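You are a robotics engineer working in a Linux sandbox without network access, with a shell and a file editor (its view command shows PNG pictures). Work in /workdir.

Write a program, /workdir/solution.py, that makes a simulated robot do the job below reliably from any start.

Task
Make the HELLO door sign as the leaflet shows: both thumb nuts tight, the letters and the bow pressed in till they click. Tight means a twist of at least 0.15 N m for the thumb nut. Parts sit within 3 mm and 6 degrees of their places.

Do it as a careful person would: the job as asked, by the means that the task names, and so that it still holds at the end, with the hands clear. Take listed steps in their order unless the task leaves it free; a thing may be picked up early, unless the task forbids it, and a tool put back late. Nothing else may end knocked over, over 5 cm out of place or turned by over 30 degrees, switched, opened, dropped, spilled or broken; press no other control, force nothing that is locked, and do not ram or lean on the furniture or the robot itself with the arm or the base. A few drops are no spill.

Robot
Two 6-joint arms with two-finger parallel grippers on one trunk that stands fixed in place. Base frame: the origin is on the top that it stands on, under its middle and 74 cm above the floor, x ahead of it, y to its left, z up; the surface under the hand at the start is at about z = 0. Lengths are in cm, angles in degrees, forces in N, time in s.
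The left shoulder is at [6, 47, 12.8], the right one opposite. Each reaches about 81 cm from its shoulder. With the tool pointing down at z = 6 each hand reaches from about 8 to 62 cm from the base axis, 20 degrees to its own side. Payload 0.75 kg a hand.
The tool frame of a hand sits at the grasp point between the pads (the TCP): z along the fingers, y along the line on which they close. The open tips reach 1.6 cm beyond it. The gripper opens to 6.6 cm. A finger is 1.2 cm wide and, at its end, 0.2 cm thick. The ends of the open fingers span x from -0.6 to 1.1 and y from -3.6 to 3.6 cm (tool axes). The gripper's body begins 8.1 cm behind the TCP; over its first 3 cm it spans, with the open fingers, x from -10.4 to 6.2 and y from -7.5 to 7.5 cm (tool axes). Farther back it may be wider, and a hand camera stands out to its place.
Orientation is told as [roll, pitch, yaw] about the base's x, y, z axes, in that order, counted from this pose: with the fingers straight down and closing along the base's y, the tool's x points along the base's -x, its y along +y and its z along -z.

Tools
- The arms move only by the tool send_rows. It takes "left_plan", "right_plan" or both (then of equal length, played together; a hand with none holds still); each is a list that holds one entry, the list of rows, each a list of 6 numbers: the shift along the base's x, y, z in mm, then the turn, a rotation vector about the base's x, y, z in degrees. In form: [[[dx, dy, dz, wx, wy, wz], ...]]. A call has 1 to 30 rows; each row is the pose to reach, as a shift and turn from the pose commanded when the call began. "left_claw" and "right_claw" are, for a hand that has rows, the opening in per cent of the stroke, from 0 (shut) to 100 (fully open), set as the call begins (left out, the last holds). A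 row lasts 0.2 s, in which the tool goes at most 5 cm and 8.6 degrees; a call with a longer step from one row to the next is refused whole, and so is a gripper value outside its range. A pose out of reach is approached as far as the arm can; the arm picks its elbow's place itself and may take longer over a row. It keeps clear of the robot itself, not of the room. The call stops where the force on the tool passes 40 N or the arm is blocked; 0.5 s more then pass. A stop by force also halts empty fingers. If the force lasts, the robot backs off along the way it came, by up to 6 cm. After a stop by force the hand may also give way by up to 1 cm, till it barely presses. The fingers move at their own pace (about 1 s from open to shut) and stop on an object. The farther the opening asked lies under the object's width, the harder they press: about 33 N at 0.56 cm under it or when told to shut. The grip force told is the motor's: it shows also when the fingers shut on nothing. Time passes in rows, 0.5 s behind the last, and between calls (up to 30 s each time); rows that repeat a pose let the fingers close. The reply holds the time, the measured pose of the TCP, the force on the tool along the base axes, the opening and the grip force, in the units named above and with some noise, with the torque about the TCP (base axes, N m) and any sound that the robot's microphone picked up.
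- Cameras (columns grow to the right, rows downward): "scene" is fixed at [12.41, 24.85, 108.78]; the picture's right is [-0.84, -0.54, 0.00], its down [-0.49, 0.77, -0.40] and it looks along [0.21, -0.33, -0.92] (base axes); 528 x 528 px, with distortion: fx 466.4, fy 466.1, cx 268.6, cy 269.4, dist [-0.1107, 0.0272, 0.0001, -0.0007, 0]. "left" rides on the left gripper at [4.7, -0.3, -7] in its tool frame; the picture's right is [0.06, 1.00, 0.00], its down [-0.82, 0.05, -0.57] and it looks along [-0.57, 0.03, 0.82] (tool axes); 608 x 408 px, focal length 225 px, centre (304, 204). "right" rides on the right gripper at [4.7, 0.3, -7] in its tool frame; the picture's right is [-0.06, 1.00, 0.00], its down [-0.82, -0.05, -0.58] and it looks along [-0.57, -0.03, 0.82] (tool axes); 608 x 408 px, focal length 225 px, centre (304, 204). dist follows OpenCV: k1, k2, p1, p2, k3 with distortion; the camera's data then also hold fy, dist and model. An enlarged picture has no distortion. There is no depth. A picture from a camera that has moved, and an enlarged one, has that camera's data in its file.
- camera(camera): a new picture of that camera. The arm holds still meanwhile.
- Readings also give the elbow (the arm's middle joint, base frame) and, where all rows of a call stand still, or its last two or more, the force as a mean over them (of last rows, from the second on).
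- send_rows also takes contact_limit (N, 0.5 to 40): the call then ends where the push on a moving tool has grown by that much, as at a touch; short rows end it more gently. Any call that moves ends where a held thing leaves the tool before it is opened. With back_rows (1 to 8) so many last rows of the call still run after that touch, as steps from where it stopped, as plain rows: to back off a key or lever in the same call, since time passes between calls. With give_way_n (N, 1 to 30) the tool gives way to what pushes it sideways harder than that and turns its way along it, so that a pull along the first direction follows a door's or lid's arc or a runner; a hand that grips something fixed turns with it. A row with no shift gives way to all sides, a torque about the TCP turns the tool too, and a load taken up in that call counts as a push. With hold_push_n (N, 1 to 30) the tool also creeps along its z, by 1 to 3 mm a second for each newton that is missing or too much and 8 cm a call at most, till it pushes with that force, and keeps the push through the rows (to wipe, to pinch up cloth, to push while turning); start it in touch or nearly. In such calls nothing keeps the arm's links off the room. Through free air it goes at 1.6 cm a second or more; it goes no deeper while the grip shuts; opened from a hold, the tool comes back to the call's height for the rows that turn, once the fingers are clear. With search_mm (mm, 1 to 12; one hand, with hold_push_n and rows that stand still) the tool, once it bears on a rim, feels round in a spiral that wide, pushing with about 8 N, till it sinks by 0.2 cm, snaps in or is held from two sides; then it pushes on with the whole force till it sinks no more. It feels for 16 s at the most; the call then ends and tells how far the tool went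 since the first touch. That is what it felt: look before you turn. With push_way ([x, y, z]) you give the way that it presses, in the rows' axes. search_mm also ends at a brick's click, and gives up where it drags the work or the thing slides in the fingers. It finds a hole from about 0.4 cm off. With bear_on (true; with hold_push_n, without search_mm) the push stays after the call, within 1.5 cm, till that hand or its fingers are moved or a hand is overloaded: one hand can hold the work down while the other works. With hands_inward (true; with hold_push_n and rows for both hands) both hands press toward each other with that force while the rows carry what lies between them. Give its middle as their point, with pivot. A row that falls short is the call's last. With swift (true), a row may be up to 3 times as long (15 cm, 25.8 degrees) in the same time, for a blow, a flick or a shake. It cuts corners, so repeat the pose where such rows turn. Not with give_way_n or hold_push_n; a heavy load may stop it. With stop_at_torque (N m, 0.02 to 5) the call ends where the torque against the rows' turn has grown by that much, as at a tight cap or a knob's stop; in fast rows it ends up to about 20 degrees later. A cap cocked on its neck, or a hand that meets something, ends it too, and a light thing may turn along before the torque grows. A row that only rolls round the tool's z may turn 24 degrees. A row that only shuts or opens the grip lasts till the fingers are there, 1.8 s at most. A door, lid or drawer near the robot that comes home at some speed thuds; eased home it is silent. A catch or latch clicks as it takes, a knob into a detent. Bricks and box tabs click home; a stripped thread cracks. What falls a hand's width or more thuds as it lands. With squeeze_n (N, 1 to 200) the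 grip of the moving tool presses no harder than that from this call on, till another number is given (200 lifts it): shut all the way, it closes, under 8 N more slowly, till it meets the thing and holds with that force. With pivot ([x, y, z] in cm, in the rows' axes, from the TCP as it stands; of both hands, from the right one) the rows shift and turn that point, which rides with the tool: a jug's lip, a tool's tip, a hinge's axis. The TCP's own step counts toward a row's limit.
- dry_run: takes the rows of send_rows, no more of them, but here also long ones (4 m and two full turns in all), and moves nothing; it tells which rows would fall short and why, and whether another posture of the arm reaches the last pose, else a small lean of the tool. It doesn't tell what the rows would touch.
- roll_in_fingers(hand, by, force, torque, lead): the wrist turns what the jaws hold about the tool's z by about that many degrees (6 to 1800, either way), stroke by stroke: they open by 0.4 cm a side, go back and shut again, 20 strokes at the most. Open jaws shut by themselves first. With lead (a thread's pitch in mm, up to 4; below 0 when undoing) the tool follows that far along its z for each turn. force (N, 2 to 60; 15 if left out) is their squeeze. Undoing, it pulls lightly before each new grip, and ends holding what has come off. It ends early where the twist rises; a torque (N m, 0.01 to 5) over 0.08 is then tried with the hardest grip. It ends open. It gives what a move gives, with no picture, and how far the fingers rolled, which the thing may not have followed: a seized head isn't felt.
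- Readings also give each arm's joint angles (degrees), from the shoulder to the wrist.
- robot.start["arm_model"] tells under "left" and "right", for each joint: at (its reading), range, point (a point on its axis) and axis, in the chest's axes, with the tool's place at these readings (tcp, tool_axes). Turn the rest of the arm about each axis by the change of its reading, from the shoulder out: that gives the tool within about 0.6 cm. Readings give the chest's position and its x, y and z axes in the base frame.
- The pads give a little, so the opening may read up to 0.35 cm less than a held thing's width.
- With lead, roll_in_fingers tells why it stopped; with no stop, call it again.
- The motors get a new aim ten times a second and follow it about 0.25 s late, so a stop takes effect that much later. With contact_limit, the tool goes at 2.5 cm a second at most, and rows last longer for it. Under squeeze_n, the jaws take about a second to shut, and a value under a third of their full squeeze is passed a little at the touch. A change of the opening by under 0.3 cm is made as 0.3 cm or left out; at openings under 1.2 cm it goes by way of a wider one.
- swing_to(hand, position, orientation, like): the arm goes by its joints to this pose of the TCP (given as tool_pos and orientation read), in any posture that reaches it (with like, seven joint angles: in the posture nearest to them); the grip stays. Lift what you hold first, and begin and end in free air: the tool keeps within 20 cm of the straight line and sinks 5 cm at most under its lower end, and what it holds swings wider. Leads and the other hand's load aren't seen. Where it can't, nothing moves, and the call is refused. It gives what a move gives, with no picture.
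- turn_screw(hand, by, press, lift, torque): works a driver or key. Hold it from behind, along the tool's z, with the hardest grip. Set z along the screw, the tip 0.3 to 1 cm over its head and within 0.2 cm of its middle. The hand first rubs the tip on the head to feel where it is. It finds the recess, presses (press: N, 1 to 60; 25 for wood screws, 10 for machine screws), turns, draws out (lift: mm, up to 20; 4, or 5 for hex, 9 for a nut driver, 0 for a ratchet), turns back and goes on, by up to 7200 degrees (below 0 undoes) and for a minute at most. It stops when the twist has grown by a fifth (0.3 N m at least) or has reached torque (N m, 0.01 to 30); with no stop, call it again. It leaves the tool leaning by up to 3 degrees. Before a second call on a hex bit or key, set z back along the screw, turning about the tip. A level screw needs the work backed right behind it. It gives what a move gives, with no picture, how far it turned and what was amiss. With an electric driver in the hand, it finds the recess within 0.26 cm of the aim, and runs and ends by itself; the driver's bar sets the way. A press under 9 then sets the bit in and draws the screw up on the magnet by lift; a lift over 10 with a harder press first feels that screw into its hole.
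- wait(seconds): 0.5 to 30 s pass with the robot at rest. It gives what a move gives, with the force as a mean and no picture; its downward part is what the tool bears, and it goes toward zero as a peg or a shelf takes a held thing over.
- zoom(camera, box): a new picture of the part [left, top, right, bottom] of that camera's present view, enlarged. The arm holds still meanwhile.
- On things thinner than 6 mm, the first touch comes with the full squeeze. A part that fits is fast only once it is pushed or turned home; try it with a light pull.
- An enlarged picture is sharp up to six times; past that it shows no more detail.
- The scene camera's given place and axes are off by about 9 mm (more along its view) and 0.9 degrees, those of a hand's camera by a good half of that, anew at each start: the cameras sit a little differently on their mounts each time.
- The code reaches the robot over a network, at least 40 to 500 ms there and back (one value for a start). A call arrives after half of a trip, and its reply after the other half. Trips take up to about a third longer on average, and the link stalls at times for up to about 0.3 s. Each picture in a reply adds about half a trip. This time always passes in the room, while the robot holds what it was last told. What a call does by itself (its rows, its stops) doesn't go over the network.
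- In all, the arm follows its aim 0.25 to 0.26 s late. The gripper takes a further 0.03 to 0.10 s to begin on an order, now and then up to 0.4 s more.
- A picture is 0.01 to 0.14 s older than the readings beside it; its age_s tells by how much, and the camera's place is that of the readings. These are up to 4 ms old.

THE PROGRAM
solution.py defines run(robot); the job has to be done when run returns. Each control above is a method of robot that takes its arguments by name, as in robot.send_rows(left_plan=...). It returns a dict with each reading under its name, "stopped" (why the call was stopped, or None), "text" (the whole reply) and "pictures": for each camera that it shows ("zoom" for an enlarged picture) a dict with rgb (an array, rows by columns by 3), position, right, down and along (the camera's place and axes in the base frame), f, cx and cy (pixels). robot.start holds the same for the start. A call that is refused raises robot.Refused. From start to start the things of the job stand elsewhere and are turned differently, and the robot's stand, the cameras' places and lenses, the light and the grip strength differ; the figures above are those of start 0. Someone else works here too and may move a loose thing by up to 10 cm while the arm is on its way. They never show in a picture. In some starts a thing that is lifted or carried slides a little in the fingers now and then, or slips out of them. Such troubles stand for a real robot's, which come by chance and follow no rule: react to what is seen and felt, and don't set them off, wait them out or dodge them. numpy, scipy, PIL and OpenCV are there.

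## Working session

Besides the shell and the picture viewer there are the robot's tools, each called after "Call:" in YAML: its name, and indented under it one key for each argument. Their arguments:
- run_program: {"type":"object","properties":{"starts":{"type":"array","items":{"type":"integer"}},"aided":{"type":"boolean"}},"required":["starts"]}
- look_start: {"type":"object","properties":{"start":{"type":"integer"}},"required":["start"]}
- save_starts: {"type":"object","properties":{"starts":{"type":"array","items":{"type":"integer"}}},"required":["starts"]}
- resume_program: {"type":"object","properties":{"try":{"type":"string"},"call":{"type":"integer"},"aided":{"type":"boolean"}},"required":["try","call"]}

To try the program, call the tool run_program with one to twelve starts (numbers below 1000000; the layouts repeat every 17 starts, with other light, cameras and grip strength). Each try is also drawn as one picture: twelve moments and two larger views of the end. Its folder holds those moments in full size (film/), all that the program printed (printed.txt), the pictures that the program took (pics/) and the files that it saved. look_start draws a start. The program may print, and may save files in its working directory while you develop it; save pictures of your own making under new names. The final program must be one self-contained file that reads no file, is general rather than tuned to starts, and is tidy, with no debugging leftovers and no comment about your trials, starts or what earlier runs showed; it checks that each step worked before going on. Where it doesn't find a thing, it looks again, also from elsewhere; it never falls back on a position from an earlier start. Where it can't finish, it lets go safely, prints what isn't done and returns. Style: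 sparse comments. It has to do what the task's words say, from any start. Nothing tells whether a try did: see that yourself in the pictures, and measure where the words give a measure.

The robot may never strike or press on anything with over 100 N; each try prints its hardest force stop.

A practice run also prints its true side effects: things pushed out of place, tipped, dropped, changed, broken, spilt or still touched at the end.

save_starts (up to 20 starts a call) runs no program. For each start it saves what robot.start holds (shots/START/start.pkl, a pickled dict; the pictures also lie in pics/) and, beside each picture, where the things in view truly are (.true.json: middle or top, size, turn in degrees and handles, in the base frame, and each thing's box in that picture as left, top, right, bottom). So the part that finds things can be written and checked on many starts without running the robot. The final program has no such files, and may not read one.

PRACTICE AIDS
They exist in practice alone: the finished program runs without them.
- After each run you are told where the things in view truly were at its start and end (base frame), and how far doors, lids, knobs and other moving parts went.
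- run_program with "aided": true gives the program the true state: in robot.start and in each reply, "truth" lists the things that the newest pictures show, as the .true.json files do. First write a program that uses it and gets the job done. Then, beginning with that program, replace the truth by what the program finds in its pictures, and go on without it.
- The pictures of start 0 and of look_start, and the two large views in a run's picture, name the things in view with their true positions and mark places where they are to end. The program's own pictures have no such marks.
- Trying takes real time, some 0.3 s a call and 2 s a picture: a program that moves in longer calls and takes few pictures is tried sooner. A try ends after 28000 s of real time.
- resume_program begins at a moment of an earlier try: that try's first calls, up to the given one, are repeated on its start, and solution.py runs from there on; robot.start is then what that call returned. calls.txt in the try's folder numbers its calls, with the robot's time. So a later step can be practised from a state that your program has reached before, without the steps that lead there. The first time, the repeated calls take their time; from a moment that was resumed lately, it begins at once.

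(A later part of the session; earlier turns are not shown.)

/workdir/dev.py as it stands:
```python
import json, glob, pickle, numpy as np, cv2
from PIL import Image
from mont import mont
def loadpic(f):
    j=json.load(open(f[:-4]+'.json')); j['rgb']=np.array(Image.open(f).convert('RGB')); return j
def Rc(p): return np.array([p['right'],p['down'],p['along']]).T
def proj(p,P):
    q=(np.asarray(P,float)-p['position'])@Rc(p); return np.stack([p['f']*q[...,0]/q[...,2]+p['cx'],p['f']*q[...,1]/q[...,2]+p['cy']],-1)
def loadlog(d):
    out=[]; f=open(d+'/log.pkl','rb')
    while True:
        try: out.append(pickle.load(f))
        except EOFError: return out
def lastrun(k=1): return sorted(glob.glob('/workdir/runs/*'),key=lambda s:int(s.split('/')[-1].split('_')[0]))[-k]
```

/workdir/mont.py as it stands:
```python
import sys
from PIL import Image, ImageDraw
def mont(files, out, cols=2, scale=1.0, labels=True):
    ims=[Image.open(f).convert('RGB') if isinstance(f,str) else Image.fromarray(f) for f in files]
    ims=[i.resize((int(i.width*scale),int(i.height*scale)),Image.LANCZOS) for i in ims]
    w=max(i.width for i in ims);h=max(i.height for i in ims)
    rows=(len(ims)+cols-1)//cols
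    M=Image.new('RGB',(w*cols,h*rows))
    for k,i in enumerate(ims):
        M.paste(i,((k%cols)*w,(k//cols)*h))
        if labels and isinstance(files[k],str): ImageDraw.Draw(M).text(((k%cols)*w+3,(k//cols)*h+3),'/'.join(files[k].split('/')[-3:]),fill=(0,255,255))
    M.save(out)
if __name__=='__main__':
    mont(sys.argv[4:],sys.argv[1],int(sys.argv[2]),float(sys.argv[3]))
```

View /workdir/v/a.png

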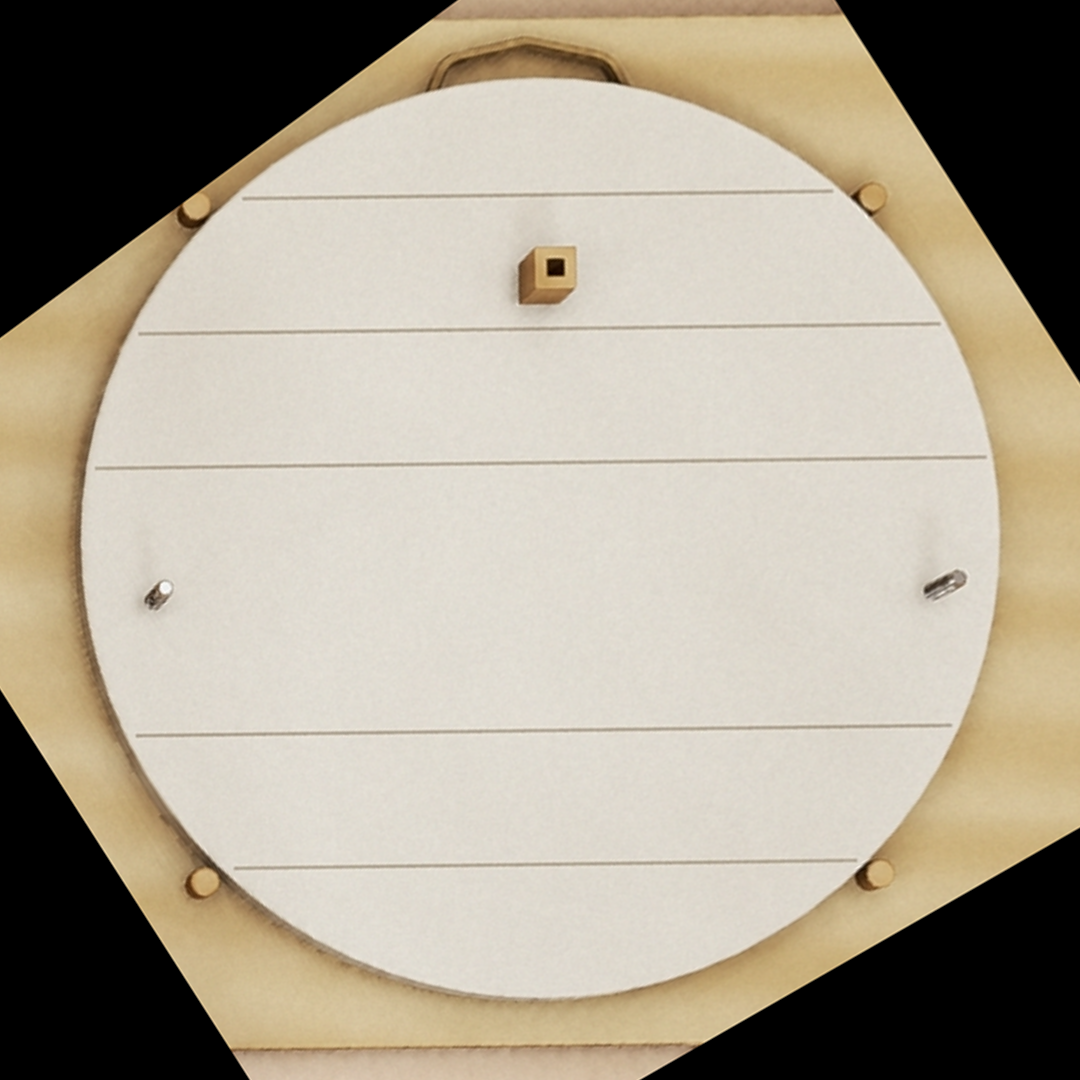

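```bash
cd /workdir; mkdir -p src; cat > src/a_geom.py <<'E'
"""Builds the HELLO door sign: plank, thumb nuts, letters, leaf spray, bow.

Lengths are in cm, angles in radians unless named otherwise. Poses are 4 x 4 matrices.
"""
import cv2
import numpy as np
from scipy.spatial.transform import Rotation

DEG = np.pi / 180
X, Y, Z = np.eye(3)


# ---------------------------------------------------------------- poses

def pose(t=(0, 0, 0), R=None):
    T = np.eye(4)
    T[:3, 3] = t
    if R is not None:
        T[:3, :3] = R
    return T


def rot(v):
    return cv2.Rodrigues(np.asarray(v, float))[0]


def rotvec(R):
    return Rotation.from_matrix(R[:3, :3]).as_rotvec()


def turn(v):
    return pose(R=rot(v))


def inv(T):
    return pose(-T[:3, :3].T @ T[:3, 3], T[:3, :3].T)


def apply(T, P):
    return np.asarray(P, float) @ T[:3, :3].T + T[:3, 3]


def step(v):
    return pose(v[:3], rot(v[3:]))


def gap(A, B):
    """B as seen from A: shift and rotation vector."""
    D = inv(A) @ B
    return np.r_[D[:3, 3], rotvec(D)]


def norm(v):
    return float(np.linalg.norm(v))


def unit(v):
    return np.asarray(v, float) / norm(v)


def align(a, b):
    """The least rotation that takes direction a to b."""
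    axis = np.cross(a, b)
    return rot(axis / max(norm(axis), 1e-9) * np.arctan2(norm(axis), np.dot(a, b)))


def heading(T):
    return np.arctan2(T[1, 0] - T[0, 1], T[0, 0] + T[1, 1])


def flat(x, y, z, yaw):
    return pose((x, y, z), rot(Z * yaw))


def lean(T):
    return np.arccos(np.clip(abs(T[2, 2]), 0, 1))
E
cat > src/b_vision.py <<'E'


# ---------------------------------------------------------------- pictures and outline fitting

class Picture:
    def __init__(self, data):
        self.rgb = np.asarray(data["rgb"], np.float32)
        self.size = np.array(self.rgb.shape[1::-1])
        self.f = float(data["f"])
        self.centre = np.array([data["cx"], data["cy"]], float) - 0.5
        axes = np.array([data["right"], data["down"], data["along"]], float).T
        self.given = pose(data["position"], Rotation.from_matrix(axes).as_matrix())
        self.pose = self.given
        self.smooth = cv2.GaussianBlur(self.rgb, (0, 0), 0.7)
        self.hidden = np.zeros(self.rgb.shape[:2], np.uint8)

    def pixel(self, Q):
        return self.f * Q[..., :2] / np.maximum(Q[..., 2:], 0.3) + self.centre

    def project(self, P):
        return self.pixel(apply(inv(self.pose), P))

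    def ray(self, uv):
        return unit(self.pose[:3, :3] @ np.r_[(np.asarray(uv) - self.centre) / self.f, 1])

    def on_level(self, uv, z):
        d, p = self.ray(uv), self.pose[:3, 3]
        return p + d * (z - p[2]) / d[2]

    def sees(self, uv, mask, margin=4):
        ok = np.all((uv > margin) & (uv < self.size - 1 - margin), axis=-1)
        ij = np.clip(uv, 0, self.size - 1).round().astype(int)
        return ok & (mask[ij[..., 1], ij[..., 0]] == 0)


def read(image, uv):
    uv = uv.astype(np.float32)
    return cv2.remap(image, uv[..., 0], uv[..., 1], cv2.INTER_LINEAR, borderMode=cv2.BORDER_REPLICATE)


class Shape:
    """Flat faces (each a list of rings) whose outline shows as a step in the tint given."""

    def __init__(self, faces, tint, sheets=(), lines=None, weight=1.0):
        self.tint, self.weight = np.array(tint, np.float32), weight
        self.faces = [[np.asarray(r, float) for r in f] for f in list(faces) + list(sheets)]
        self.two_sided = np.arange(len(self.faces)) >= len(faces)
        self.lines = None if lines is None else np.asarray(lines, float)
        rings = [r for f in self.faces for r in f]
        self.a = np.concatenate(rings)
        self.b = np.concatenate([np.roll(r, -1, 0) for r in rings])
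        self.owner = np.concatenate([[i] * sum(map(len, f)) for i, f in enumerate(self.faces)])
        self.normal = np.array([np.cross(f[0], np.roll(f[0], -1, 0)).sum(0) for f in self.faces])
        self.anchor = np.array([f[0].mean(0) for f in self.faces])
        middles = np.round((self.a + self.b) * 500)
        self.edge_id = np.unique(middles, axis=0, return_inverse=True)[1].ravel()
        self.middle = (self.a.min(0) + self.a.max(0)) / 2

    def facing(self, T):
        eye = inv(T)[:3, 3]
        return self.two_sided | (((eye - self.anchor) * self.normal).sum(1) > 0)

    def draw(self, mask, pic, T):
        T = inv(pic.pose) @ T
        for face, front in zip(self.faces, self.facing(T)):
            if front:
                rings = [np.clip(pic.pixel(apply(T, r)), -8000, 8000) for r in face]
                cv2.fillPoly(mask, [(r * 8).astype(np.int32) for r in rings], 1, shift=3)
        return mask

    @staticmethod
    def spread(pic, T, a, b, spacing):
        """Points along the segments: in the shape's frame, in the picture, and the normals there."""
        n = np.ceil(np.linalg.norm(b - a, axis=1) / 1.5).astype(int)
        i = np.repeat(np.arange(len(a)), n)
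        d = (b - a)[i] / n[i, None]
        a = a[i] + d * (np.arange(len(i)) - np.repeat(np.cumsum(n) - n, n))[:, None]
        qa, qb = apply(T, a), apply(T, a + d)
        ua, ub = pic.pixel(qa), pic.pixel(qb)
        length = np.linalg.norm(ub - ua, axis=1)
        near = np.all((np.maximum(ua, ub) > 0) & (np.minimum(ua, ub) < pic.size), axis=1)
        use = near & (np.minimum(qa[:, 2], qb[:, 2]) > 1)
        n = np.where(use, np.floor(length / spacing + np.arange(len(a)) * 0.618 % 1), 0).astype(int)
        i = np.repeat(np.arange(len(a)), n)
        s = (np.arange(len(i)) - np.repeat(np.cumsum(n) - n, n) + 0.5) / n[i]
        P = a[i] + d[i] * s[:, None]
        along = (ub - ua)[i] / length[i, None]
        return P, pic.pixel(apply(T, P)), along[:, ::-1] * (1, -1)

    def outline(self, pic, T, mask, spacing):
        front = self.facing(T)[self.owner]
        first = np.flatnonzero(front)[np.unique(self.edge_id[front], return_index=True)[1]]
        P, uv, n = self.spread(pic, T, self.a[first], self.b[first], spacing)
        keep = pic.sees(uv, mask)
        P, uv, n = P[keep], uv[keep], n[keep]
        if not len(P):
            return P, uv, n
        a = pic.pixel(apply(T, self.a[front])).astype(np.float32)
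        b = pic.pixel(apply(T, self.b[front])).astype(np.float32)
        starts = np.flatnonzero(np.diff(self.owner[front], prepend=-1))
        probe = np.r_[uv + 0.05 * n, uv - 0.05 * n].astype(np.float32)
        px, py = probe[:, :1], probe[:, 1:]
        rise = b[:, 1] - a[:, 1]
        slope = (b[:, 0] - a[:, 0]) / np.where(rise == 0, 1, rise)
        crossed = ((a[:, 1] > py) != (b[:, 1] > py)) & (px < a[:, 0] + (py - a[:, 1]) * slope)
        plus, minus = np.logical_xor.reduceat(crossed, starts, axis=1).any(1).reshape(2, -1)
        keep = plus != minus
        return P[keep], uv[keep], (n * np.where(plus, -1, 1)[:, None])[keep]


def profiles(pic, uv, n, reach):
    t = np.arange(-reach - 4, reach + 5.0)
    line = uv[:, None] + t[None, :, None] * n[:, None]
    side = (n[:, ::-1] * (1, -1))[:, None] * 1.5
    colour = (read(pic.smooth, line) + read(pic.smooth, line + side) + read(pic.smooth, line - side)) / 3
    return t, line, colour


def peaks(response, sharp, t, least):
    """The three best peaks of each row: where they lie, and how much each counts."""
    inner = response[:, 1:-1]
    top = np.where((inner > response[:, :-2]) & (inner >= response[:, 2:]), inner, 0)
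    k = np.argsort(-top, axis=1)[:, :3]
    rows = np.arange(len(top))[:, None]
    strength = top[rows, k]
    k = k + 1
    lo, mid, hi = (sharp[rows, k + d] for d in (-1, 0, 1))
    fine = np.clip((hi - lo) / (2 * np.maximum(2 * mid - lo - hi, 0.3 * np.abs(hi - lo) + 1e-6)), -1, 1)
    return t[k] + fine, np.where(strength > least, strength / (strength + 3 * least), 0)


def find_steps(pic, mask, uv, n, reach, tint):
    t, line, colour = profiles(pic, uv, n, reach)
    level = np.log(colour + 10) @ tint
    response = (level[:, :-4] + level[:, 1:-3] - level[:, 3:-1] - level[:, 4:]) / 2
    sharp = np.linalg.norm(colour[:, 1:-3] - colour[:, 3:-1], axis=2)
    seen = pic.sees(line, mask, 0)
    return peaks(response * (seen[:, :-4] & seen[:, 4:]), sharp, t[2:-2], 0.04)


def find_lines(pic, mask, uv, n, reach):
    t, line, colour = profiles(pic, uv, n, reach + 2)
    level = np.log(colour.mean(2) + 10)
    core = (level[:, 3:-5] + 2 * level[:, 4:-4] + level[:, 5:-3]) / 4
    response = np.minimum(level[:, :-8], level[:, 8:]) - core
    seen = pic.sees(line, mask, 0)
    return peaks(response * (seen[:, :-8] & seen[:, 8:]), -core, t[4:-4], 0.015)


class Sight:
    """One shape in one picture; `covers` lists (shape, pose) pairs that may hide it."""

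    def __init__(self, pic, shape, covers=(), offset=None):
        self.pic, self.shape = pic, shape
        self.offset = np.eye(4) if offset is None else offset
        self.mask = pic.hidden
        if covers:
            mask = np.zeros_like(pic.hidden)
            for other, T in covers:
                other.draw(mask, pic, T)
            self.mask = pic.hidden | cv2.dilate(mask, np.ones((7, 7), np.uint8))

    def measure(self, T, reach, spacing):
        pic, shape = self.pic, self.shape
        T = inv(pic.pose) @ T @ self.offset
        parts = []
        P, uv, n = shape.outline(pic, T, self.mask, spacing)
        if len(P):
            parts.append((P, uv, n) + find_steps(pic, self.mask, uv, n, reach, shape.tint))
        if shape.lines is not None:
            P, uv, n = shape.spread(pic, T, shape.lines[:, 0], shape.lines[:, 1], spacing)
            keep = pic.sees(uv, self.mask)
            P, uv, n = P[keep], uv[keep], n[keep]
            if len(P):
                parts.append((P, uv, n) + find_lines(pic, self.mask, uv, n, reach))
        if not parts:
            return 0
        P, uv, self.n, self.found, self.strength = (np.concatenate(x) for x in zip(*parts))
        self.P = apply(self.offset, P)
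        self.found = self.found + (uv * self.n).sum(1)[:, None]
        return len(P)

    def residuals(self, T, scale):
        """Misses in pixels, their weights, and their change with a step of the pose."""
        T = inv(self.pic.pose) @ T
        Q = apply(T, self.P)
        miss = self.found - (self.pic.pixel(Q) * self.n).sum(1)[:, None]
        weight = self.strength / (1 + (miss / scale) ** 2) ** 2
        rows, best = np.arange(len(Q)), weight.argmax(1)
        g = np.c_[self.n, -(self.n * Q[:, :2]).sum(1) / Q[:, 2]] * (self.pic.f / Q[:, 2:])
        g = g @ T[:3, :3]
        return miss[rows, best], weight[rows, best], np.c_[g, np.cross(self.P, g)]


class Fit:
    """A pose, the share of the outline found there, and the uncertainty (cm, rad; own axes)."""

    def __init__(self, T, share=0.0, count=0, info=None):
        self.T, self.share, self.count = T, share, count
        self.sd = np.full(6, 9.0) if info is None else np.sqrt(np.diag(np.linalg.inv(info)))


def fit(sights, T, sd, reaches=(12, 6, 3, 3), prior=None, spacing=5):
    """Moves pose T until the outlines lie on the edges seen; sd tells how far the prior may be off."""
    prior = T if prior is None else prior
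    firm = np.diag(1 / np.asarray(sd, float) ** 2)
    for reach in reaches:
        seen = [s for s in sights if s.measure(T, reach, spacing * (1.6 if reach > 4 else 1))]
        if not seen:
            return Fit(T)
        for scale in np.maximum(reach * np.array([0.8, 0.6, 0.45, 0.35]), 1.2):
            info, pull = firm.copy(), firm @ gap(T, prior)
            misses = []
            for s in seen:
                miss, weight, J = s.residuals(T, scale)
                misses.append(np.where(weight > 0, np.abs(miss), 99))
                weight = weight * s.shape.weight / scale ** 2
                info += J.T @ (J * weight[:, None])
                pull += J.T @ (weight * miss)
            T = T @ step(np.linalg.solve(info, pull))
    misses = np.concatenate(misses)
    return Fit(T, float(np.mean(1 / (1 + (misses / 1.8) ** 4))), len(misses), info)


def slide(sights, T, span, turns=(0,), keep=1):
    """The poses near T, shifted across the view by up to span and turned about z, that suit the picture best."""
    pic = sights[0].pic
    centre = sights[0].shape.middle
    depth = apply(inv(pic.pose) @ T, centre)[2]
    reach = span * pic.f / depth
    shrink = max(1.0, reach / 22)
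    small = cv2.resize(pic.rgb, None, fx=1 / shrink, fy=1 / shrink, interpolation=cv2.INTER_AREA)
    small = np.log(cv2.GaussianBlur(small, (0, 0), 1.0) + 10)
    cover = cv2.resize(sights[0].mask.astype(np.float32), small.shape[1::-1], interpolation=cv2.INTER_AREA)
    clear = cv2.dilate(cover, np.ones((5, 5), np.uint8)) < 0.1
    slopes = []
    for s in sights:
        level = small @ s.shape.tint
        g = np.dstack([cv2.Sobel(level, cv2.CV_32F, 1, 0), cv2.Sobel(level, cv2.CV_32F, 0, 1)]) * clear[..., None]
        slopes.append(np.pad(g / (np.linalg.norm(g, axis=2, keepdims=True) + 0.25), ((1, 1), (1, 1), (0, 0))))
    axis = np.arange(-round(reach / shrink), round(reach / shrink) + 1)
    shifts = np.stack(np.meshgrid(axis, axis), -1).reshape(-1, 2)
    found = []
    for angle in turns:
        U = T @ pose(centre) @ turn(Z * angle) @ pose(-centre)
        score, count = np.zeros(len(shifts)), 1
        for s, g in zip(sights, slopes):
            _, uv, n = s.shape.outline(pic, inv(pic.pose) @ U @ s.offset, np.zeros_like(s.mask), max(6, 2 * shrink))
            if len(uv):
                seen = read(g, (uv[None] + 0.5) / shrink + 0.5 + shifts[:, None])
                score += (np.maximum(-(seen * n).sum(2), 0) ** 2).sum(1)
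                count += len(uv)
        best = score.argmax()
        move = pic.pose[:3, :3] @ np.r_[shifts[best] * shrink * depth / pic.f, 0]
        found.append((score[best] / count, pose(move) @ U))
    return [U for _, U in sorted(found, key=lambda f: -f[0])[:keep]]
E
cat > src/c_shapes.py <<'E'


# ---------------------------------------------------------------- the parts (x reads along the sign, y up the sign)

PINK, BROWN, WHITE = (0.6, -1.2, 0.6), (0.8, -1.3, 0.3), (-0.3, 0.1, 0.6)
GREEN, YELLOW, DARK = (-1.1, 0.9, 0.0), (0.45, 0.35, -0.8), (-0.3, -0.3, -0.1)
WOOD = (0.3, 0.0, -0.7)


def level_ring(ring, z):
    return np.c_[ring, np.full(len(ring), z)]


def walls(lower, upper):
    return [[[lower[i - 1], lower[i], upper[i], upper[i - 1]]] for i in range(len(lower))]


def prism(ring, z0, z1, holes=()):
    """Faces of an upright prism; ring and holes run anticlockwise."""
    rings = [np.array(ring, float)] + [np.array(h, float)[::-1] for h in holes]
    faces = [[level_ring(r, z1) for r in rings], [level_ring(r[::-1], z0) for r in rings]]
    for r in rings:
        faces += walls(level_ring(r, z0), level_ring(r, z1))
    return faces


def lathe(profile, sides, at=(0, 0)):
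    """Faces of a turned body, from (radius, z) pairs going up."""
    rings = [level_ring(circle(r, sides) + at, z) for r, z in profile]
    faces = [[rings[-1]], [rings[0][::-1]]]
    for lower, upper in zip(rings, rings[1:]):
        faces += walls(lower, upper)
    return faces


def circle(radius, sides):
    a = np.arange(sides) * 2 * np.pi / sides
    return radius * np.c_[np.cos(a), np.sin(a)]


def box(w, h, cut=0.0):
    w, h = w / 2, h / 2
    half = [(w - cut, -h), (w, cut - h), (w, h - cut), (w - cut, h)] if cut else [(w, -h), (w, h)]
    return np.r_[half, -np.array(half)]


def grown(ring, by):
    ring = np.array(ring, float)
    d = np.roll(ring, -1, 0) - ring
    n = d[:, ::-1] * (1, -1) / np.linalg.norm(d, axis=1)[:, None]
    before = np.roll(n, 1, 0)
    return ring + by * (n + before) / (1 + (n * before).sum(1))[:, None]
E
cat > devv.py <<'E'
import sys,os
from dev import *
for _f in sorted(glob.glob('/workdir/src/[a-c]*.py')): exec(compile(open(_f).read(),_f,'exec'))
from scipy.optimize import least_squares
np.set_printoptions(precision=3,suppress=True,linewidth=200)
def P_(f): return Picture(loadpic(f))
def darkmask(pic,th=45):
    m=(pic.smooth.max(2)<th).astype(np.uint8)
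    m=cv2.morphologyEx(m,cv2.MORPH_OPEN,np.ones((7,7),np.uint8))
    pic.hidden=cv2.dilate(m,np.ones((13,13),np.uint8)); return pic
def overlay(items,scale=1,img=None):
    pic=items[0][0].pic
    im=cv2.resize(pic.rgb.astype(np.uint8),None,fx=scale,fy=scale,interpolation=cv2.INTER_CUBIC)
    im[cv2.resize(items[0][0].mask,None,fx=scale,fy=scale,interpolation=cv2.INTER_NEAREST)>0,2]=110
    for s,T in items:
        if not s.measure(T,3,5): continue
        miss,w,J=s.residuals(T,1.2); uv=pic.project(apply(T,s.P))
        for p,m,ww in zip(uv,miss,w):
            c=(0,255,0) if ww>0 and abs(m)<1 else (255,255,0) if ww>0 and abs(m)<2 else (255,0,0)
            cv2.circle(im,tuple((((p+.5)*scale-.5)*8).astype(int)),8,c,-1,cv2.LINE_AA,3)
    return im
def bundle(make,g,views,rounds=(6,4,3,3),gsd=0.3,verbose=True):
    """views: list of dict(pic,T,covers?); make(g)->list of shapes. joint refinement of geometry g and poses"""
    g=np.array(g,float); g0=g.copy()
    for reach in rounds:
        shapes=make(g); pert=[make(g+np.eye(len(g))[k]*1e-3) for k in range(len(g))]
        H=np.eye(len(g))/gsd**2; b=H@(g0-g); rec=[]
        for v in views:
            S=[Sight(v['pic'],s,v.get('covers',())) for s in shapes]
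            f=fit(S,v['T'],v.get('sd',[2,2,2,.3,.3,.3]),(reach,reach)); v['T']=f.T; v['fit']=f; v['S']=S
            A=np.eye(6)*1e-2; B=np.zeros((6,len(g))); C=np.zeros((len(g),len(g))); ra=np.zeros(6); rc=np.zeros(len(g))
            for si,s in enumerate(S):
                if not s.measure(f.T,reach,4): continue
                miss,w,J=s.residuals(f.T,max(1.2,reach*.4)); w=w*s.shape.weight
                def segs(sh): return (sh.a,sh.b) if sh.lines is None else (np.r_[sh.a,sh.lines[:,0]],np.r_[sh.b,sh.lines[:,1]])
                a,bb=segs(s.shape); d=bb-a
                tt=np.clip(((s.P[:,None]-a)*d).sum(2)/((d*d).sum(1)+1e-12),0,1); e=np.linalg.norm(a+tt[...,None]*d-s.P[:,None],axis=2).argmin(1); tt=tt[np.arange(len(e)),e][:,None]
                G=np.zeros((len(e),len(g)))
                for k in range(len(g)):
                    a2,b2=segs(pert[k][si]); G[:,k]=(((a2-a)[e]*(1-tt)+(b2-bb)[e]*tt)*J[:,:3]).sum(1)/1e-3
                A+=J.T@(J*w[:,None]);B+=J.T@(G*w[:,None]);C+=G.T@(G*w[:,None]);ra+=J.T@(w*miss);rc+=G.T@(w*miss)
            Ai=np.linalg.inv(A); H+=C-B.T@Ai@B; b+=rc-B.T@Ai@ra
        g=g+np.linalg.solve(H,b)
    if verbose: print('g',g,'\nsd',np.sqrt(np.diag(np.linalg.inv(H))),'\nshare',np.array([v['fit'].share for v in views]).round(2))
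    return g
E
cat > g_round.py <<'E'
from devv import *
def make(g):
    gy=g[:5]; sx,sy,sh,sr,py,pw,ph=g[5:]
    lines=[[(-np.sqrt(15.5**2-y*y)+.7,y,0),(np.sqrt(15.5**2-y*y)-.7,y,0)] for y in gy]
    disc=Shape([[level_ring(circle(15.5,96),0)]],WHITE,lines=lines)
    studs=Shape(sum([lathe([(sr,0),(sr,sh-.12),(sr-.09,sh)],12,(k*sx,sy)) for k in(-1,1)],[]),DARK)
    peg=Shape(prism(box(pw,pw)+(0,py),0,ph),WOOD)
    return [disc,studs,peg]
G=[11.5,7,2.5,-6.5,-11,13.1,-2,2.2,.25,8.5,1.4,2.0]
if __name__=='__main__':
    sh=make(G); T0=flat(38,-9,2.0,-np.pi/2); views=[]
    for s in (0,1,2):
        for f in sorted(glob.glob(f'runs/005_start{s}/pics/*right.png'))[7:]:
            pic=darkmask(P_(f)); S=[Sight(pic,x) for x in sh]
            F=fit(S[:1],T0,[1,1,1,.1,.1,.1],(40,30,20,12,6,3)); F=fit(S,F.T,[1,1,1,.1,.1,.1],(6,3,3))
            views.append(dict(pic=pic,T=F.T,fit=F,S=S,f=f))
    print(np.array([v['fit'].share for v in views]).round(2))
    mont([overlay([(s,v['T']) for s in v['S']]) for v in views[::10]],'v/a.png',3)
    good=[v for v in views if v['fit'].share>.7]
    g=bundle(make,G,good)
    pickle.dump([(v['f'],v['T'],v['pic'].given,v['fit'].sd,v['fit'].share) for v in good],open('v/roundfits.pkl','wb'))
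E
time python3 g_round.py
```

```text
[0.92 0.91 0.98 0.93 0.93 0.94 0.97 0.99 0.88 0.89 0.93 0.87 0.96 0.94 0.91 0.93 0.95 0.93 0.93 0.92 0.97 0.91 0.95 0.96 0.87 0.89 0.98 0.97 0.95 0.95 0.95 0.94 0.99 1.   0.91 0.9  0.95 0.93 0.92
 0.96 0.93 0.97 0.97 0.92 0.92 0.95 0.93 0.91 0.98 0.96 0.98 0.97 0.96 0.91 0.85 0.93 0.97 0.94 0.98 0.44 0.96 0.96 0.95 0.94 0.98 0.98 0.99 0.99 0.94 0.94 0.97 0.45 0.95 0.93 0.99 0.97 0.99 0.99
 0.96 0.96 0.97 0.95 0.98 0.97]
g [ 11.59    7.067   2.539  -6.523 -11.056  13.19   -1.977   2.101   0.265   8.582   1.358   1.787] 
sd [0.004 0.005 0.006 0.005 0.004 0.006 0.008 0.016 0.003 0.007 0.006 0.012] 
share [0.93 0.94 0.98 0.94 0.94 0.95 0.98 1.   0.92 0.92 0.95 0.9  0.98 0.96 0.92 0.94 0.97 0.94 0.94 0.94 0.99 0.96 0.96 0.96 0.91 0.92 0.99 0.98 0.95 0.95 0.95 0.95 0.99 1.   0.93 0.9  0.96 0.96 0.93
 0.98 0.94 0.98 0.97 0.94 0.95 0.98 0.94 0.92 0.97 0.98 0.98 0.98 0.98 0.93 0.86 0.94 0.98 0.97 0.99 0.97 0.98 0.99 0.98 1.   1.   1.   1.   0.94 0.96 0.98 0.99 0.97 0.99 0.99 1.   1.   0.97 0.97
 0.97 0.98 0.99 0.98]
real	0m11.882s
user	0m10.818s
sys	0m0.956s
```

View /workdir/v/a.png

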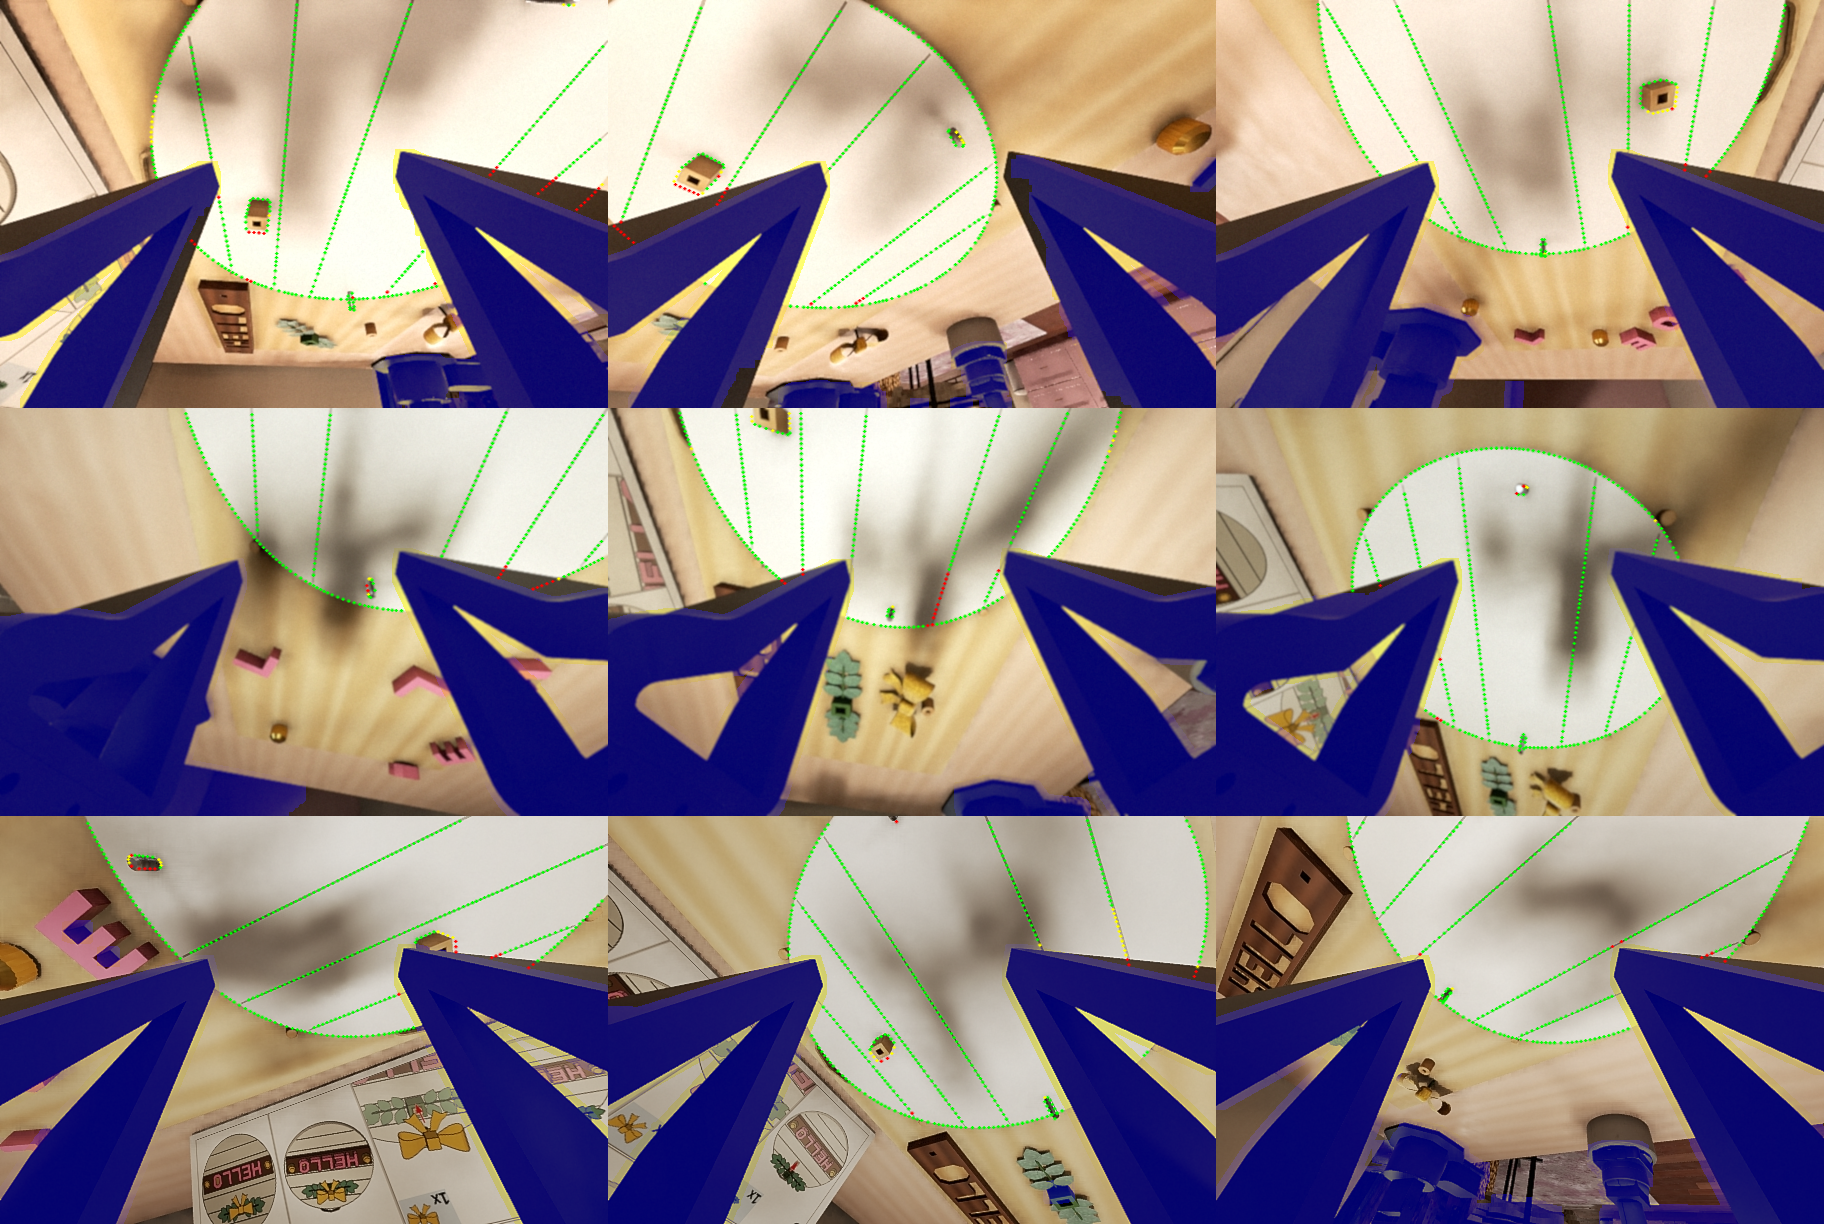

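```bash
cd /workdir && ls && wc -l src/*.py *.py
```

```text
dev.py
devv.py
exp_lib.py
exp_log.py
g_round.py
ident.py
mont.py
pics
runs
shots
solution.py
src
start0
v
   76 src/a_geom.py
  256 src/b_vision.py
   52 src/c_shapes.py
   14 dev.py
   45 devv.py
   43 exp_lib.py
   15 exp_log.py
   21 g_round.py
   46 ident.py
   14 mont.py
   72 solution.py
  654 total
```

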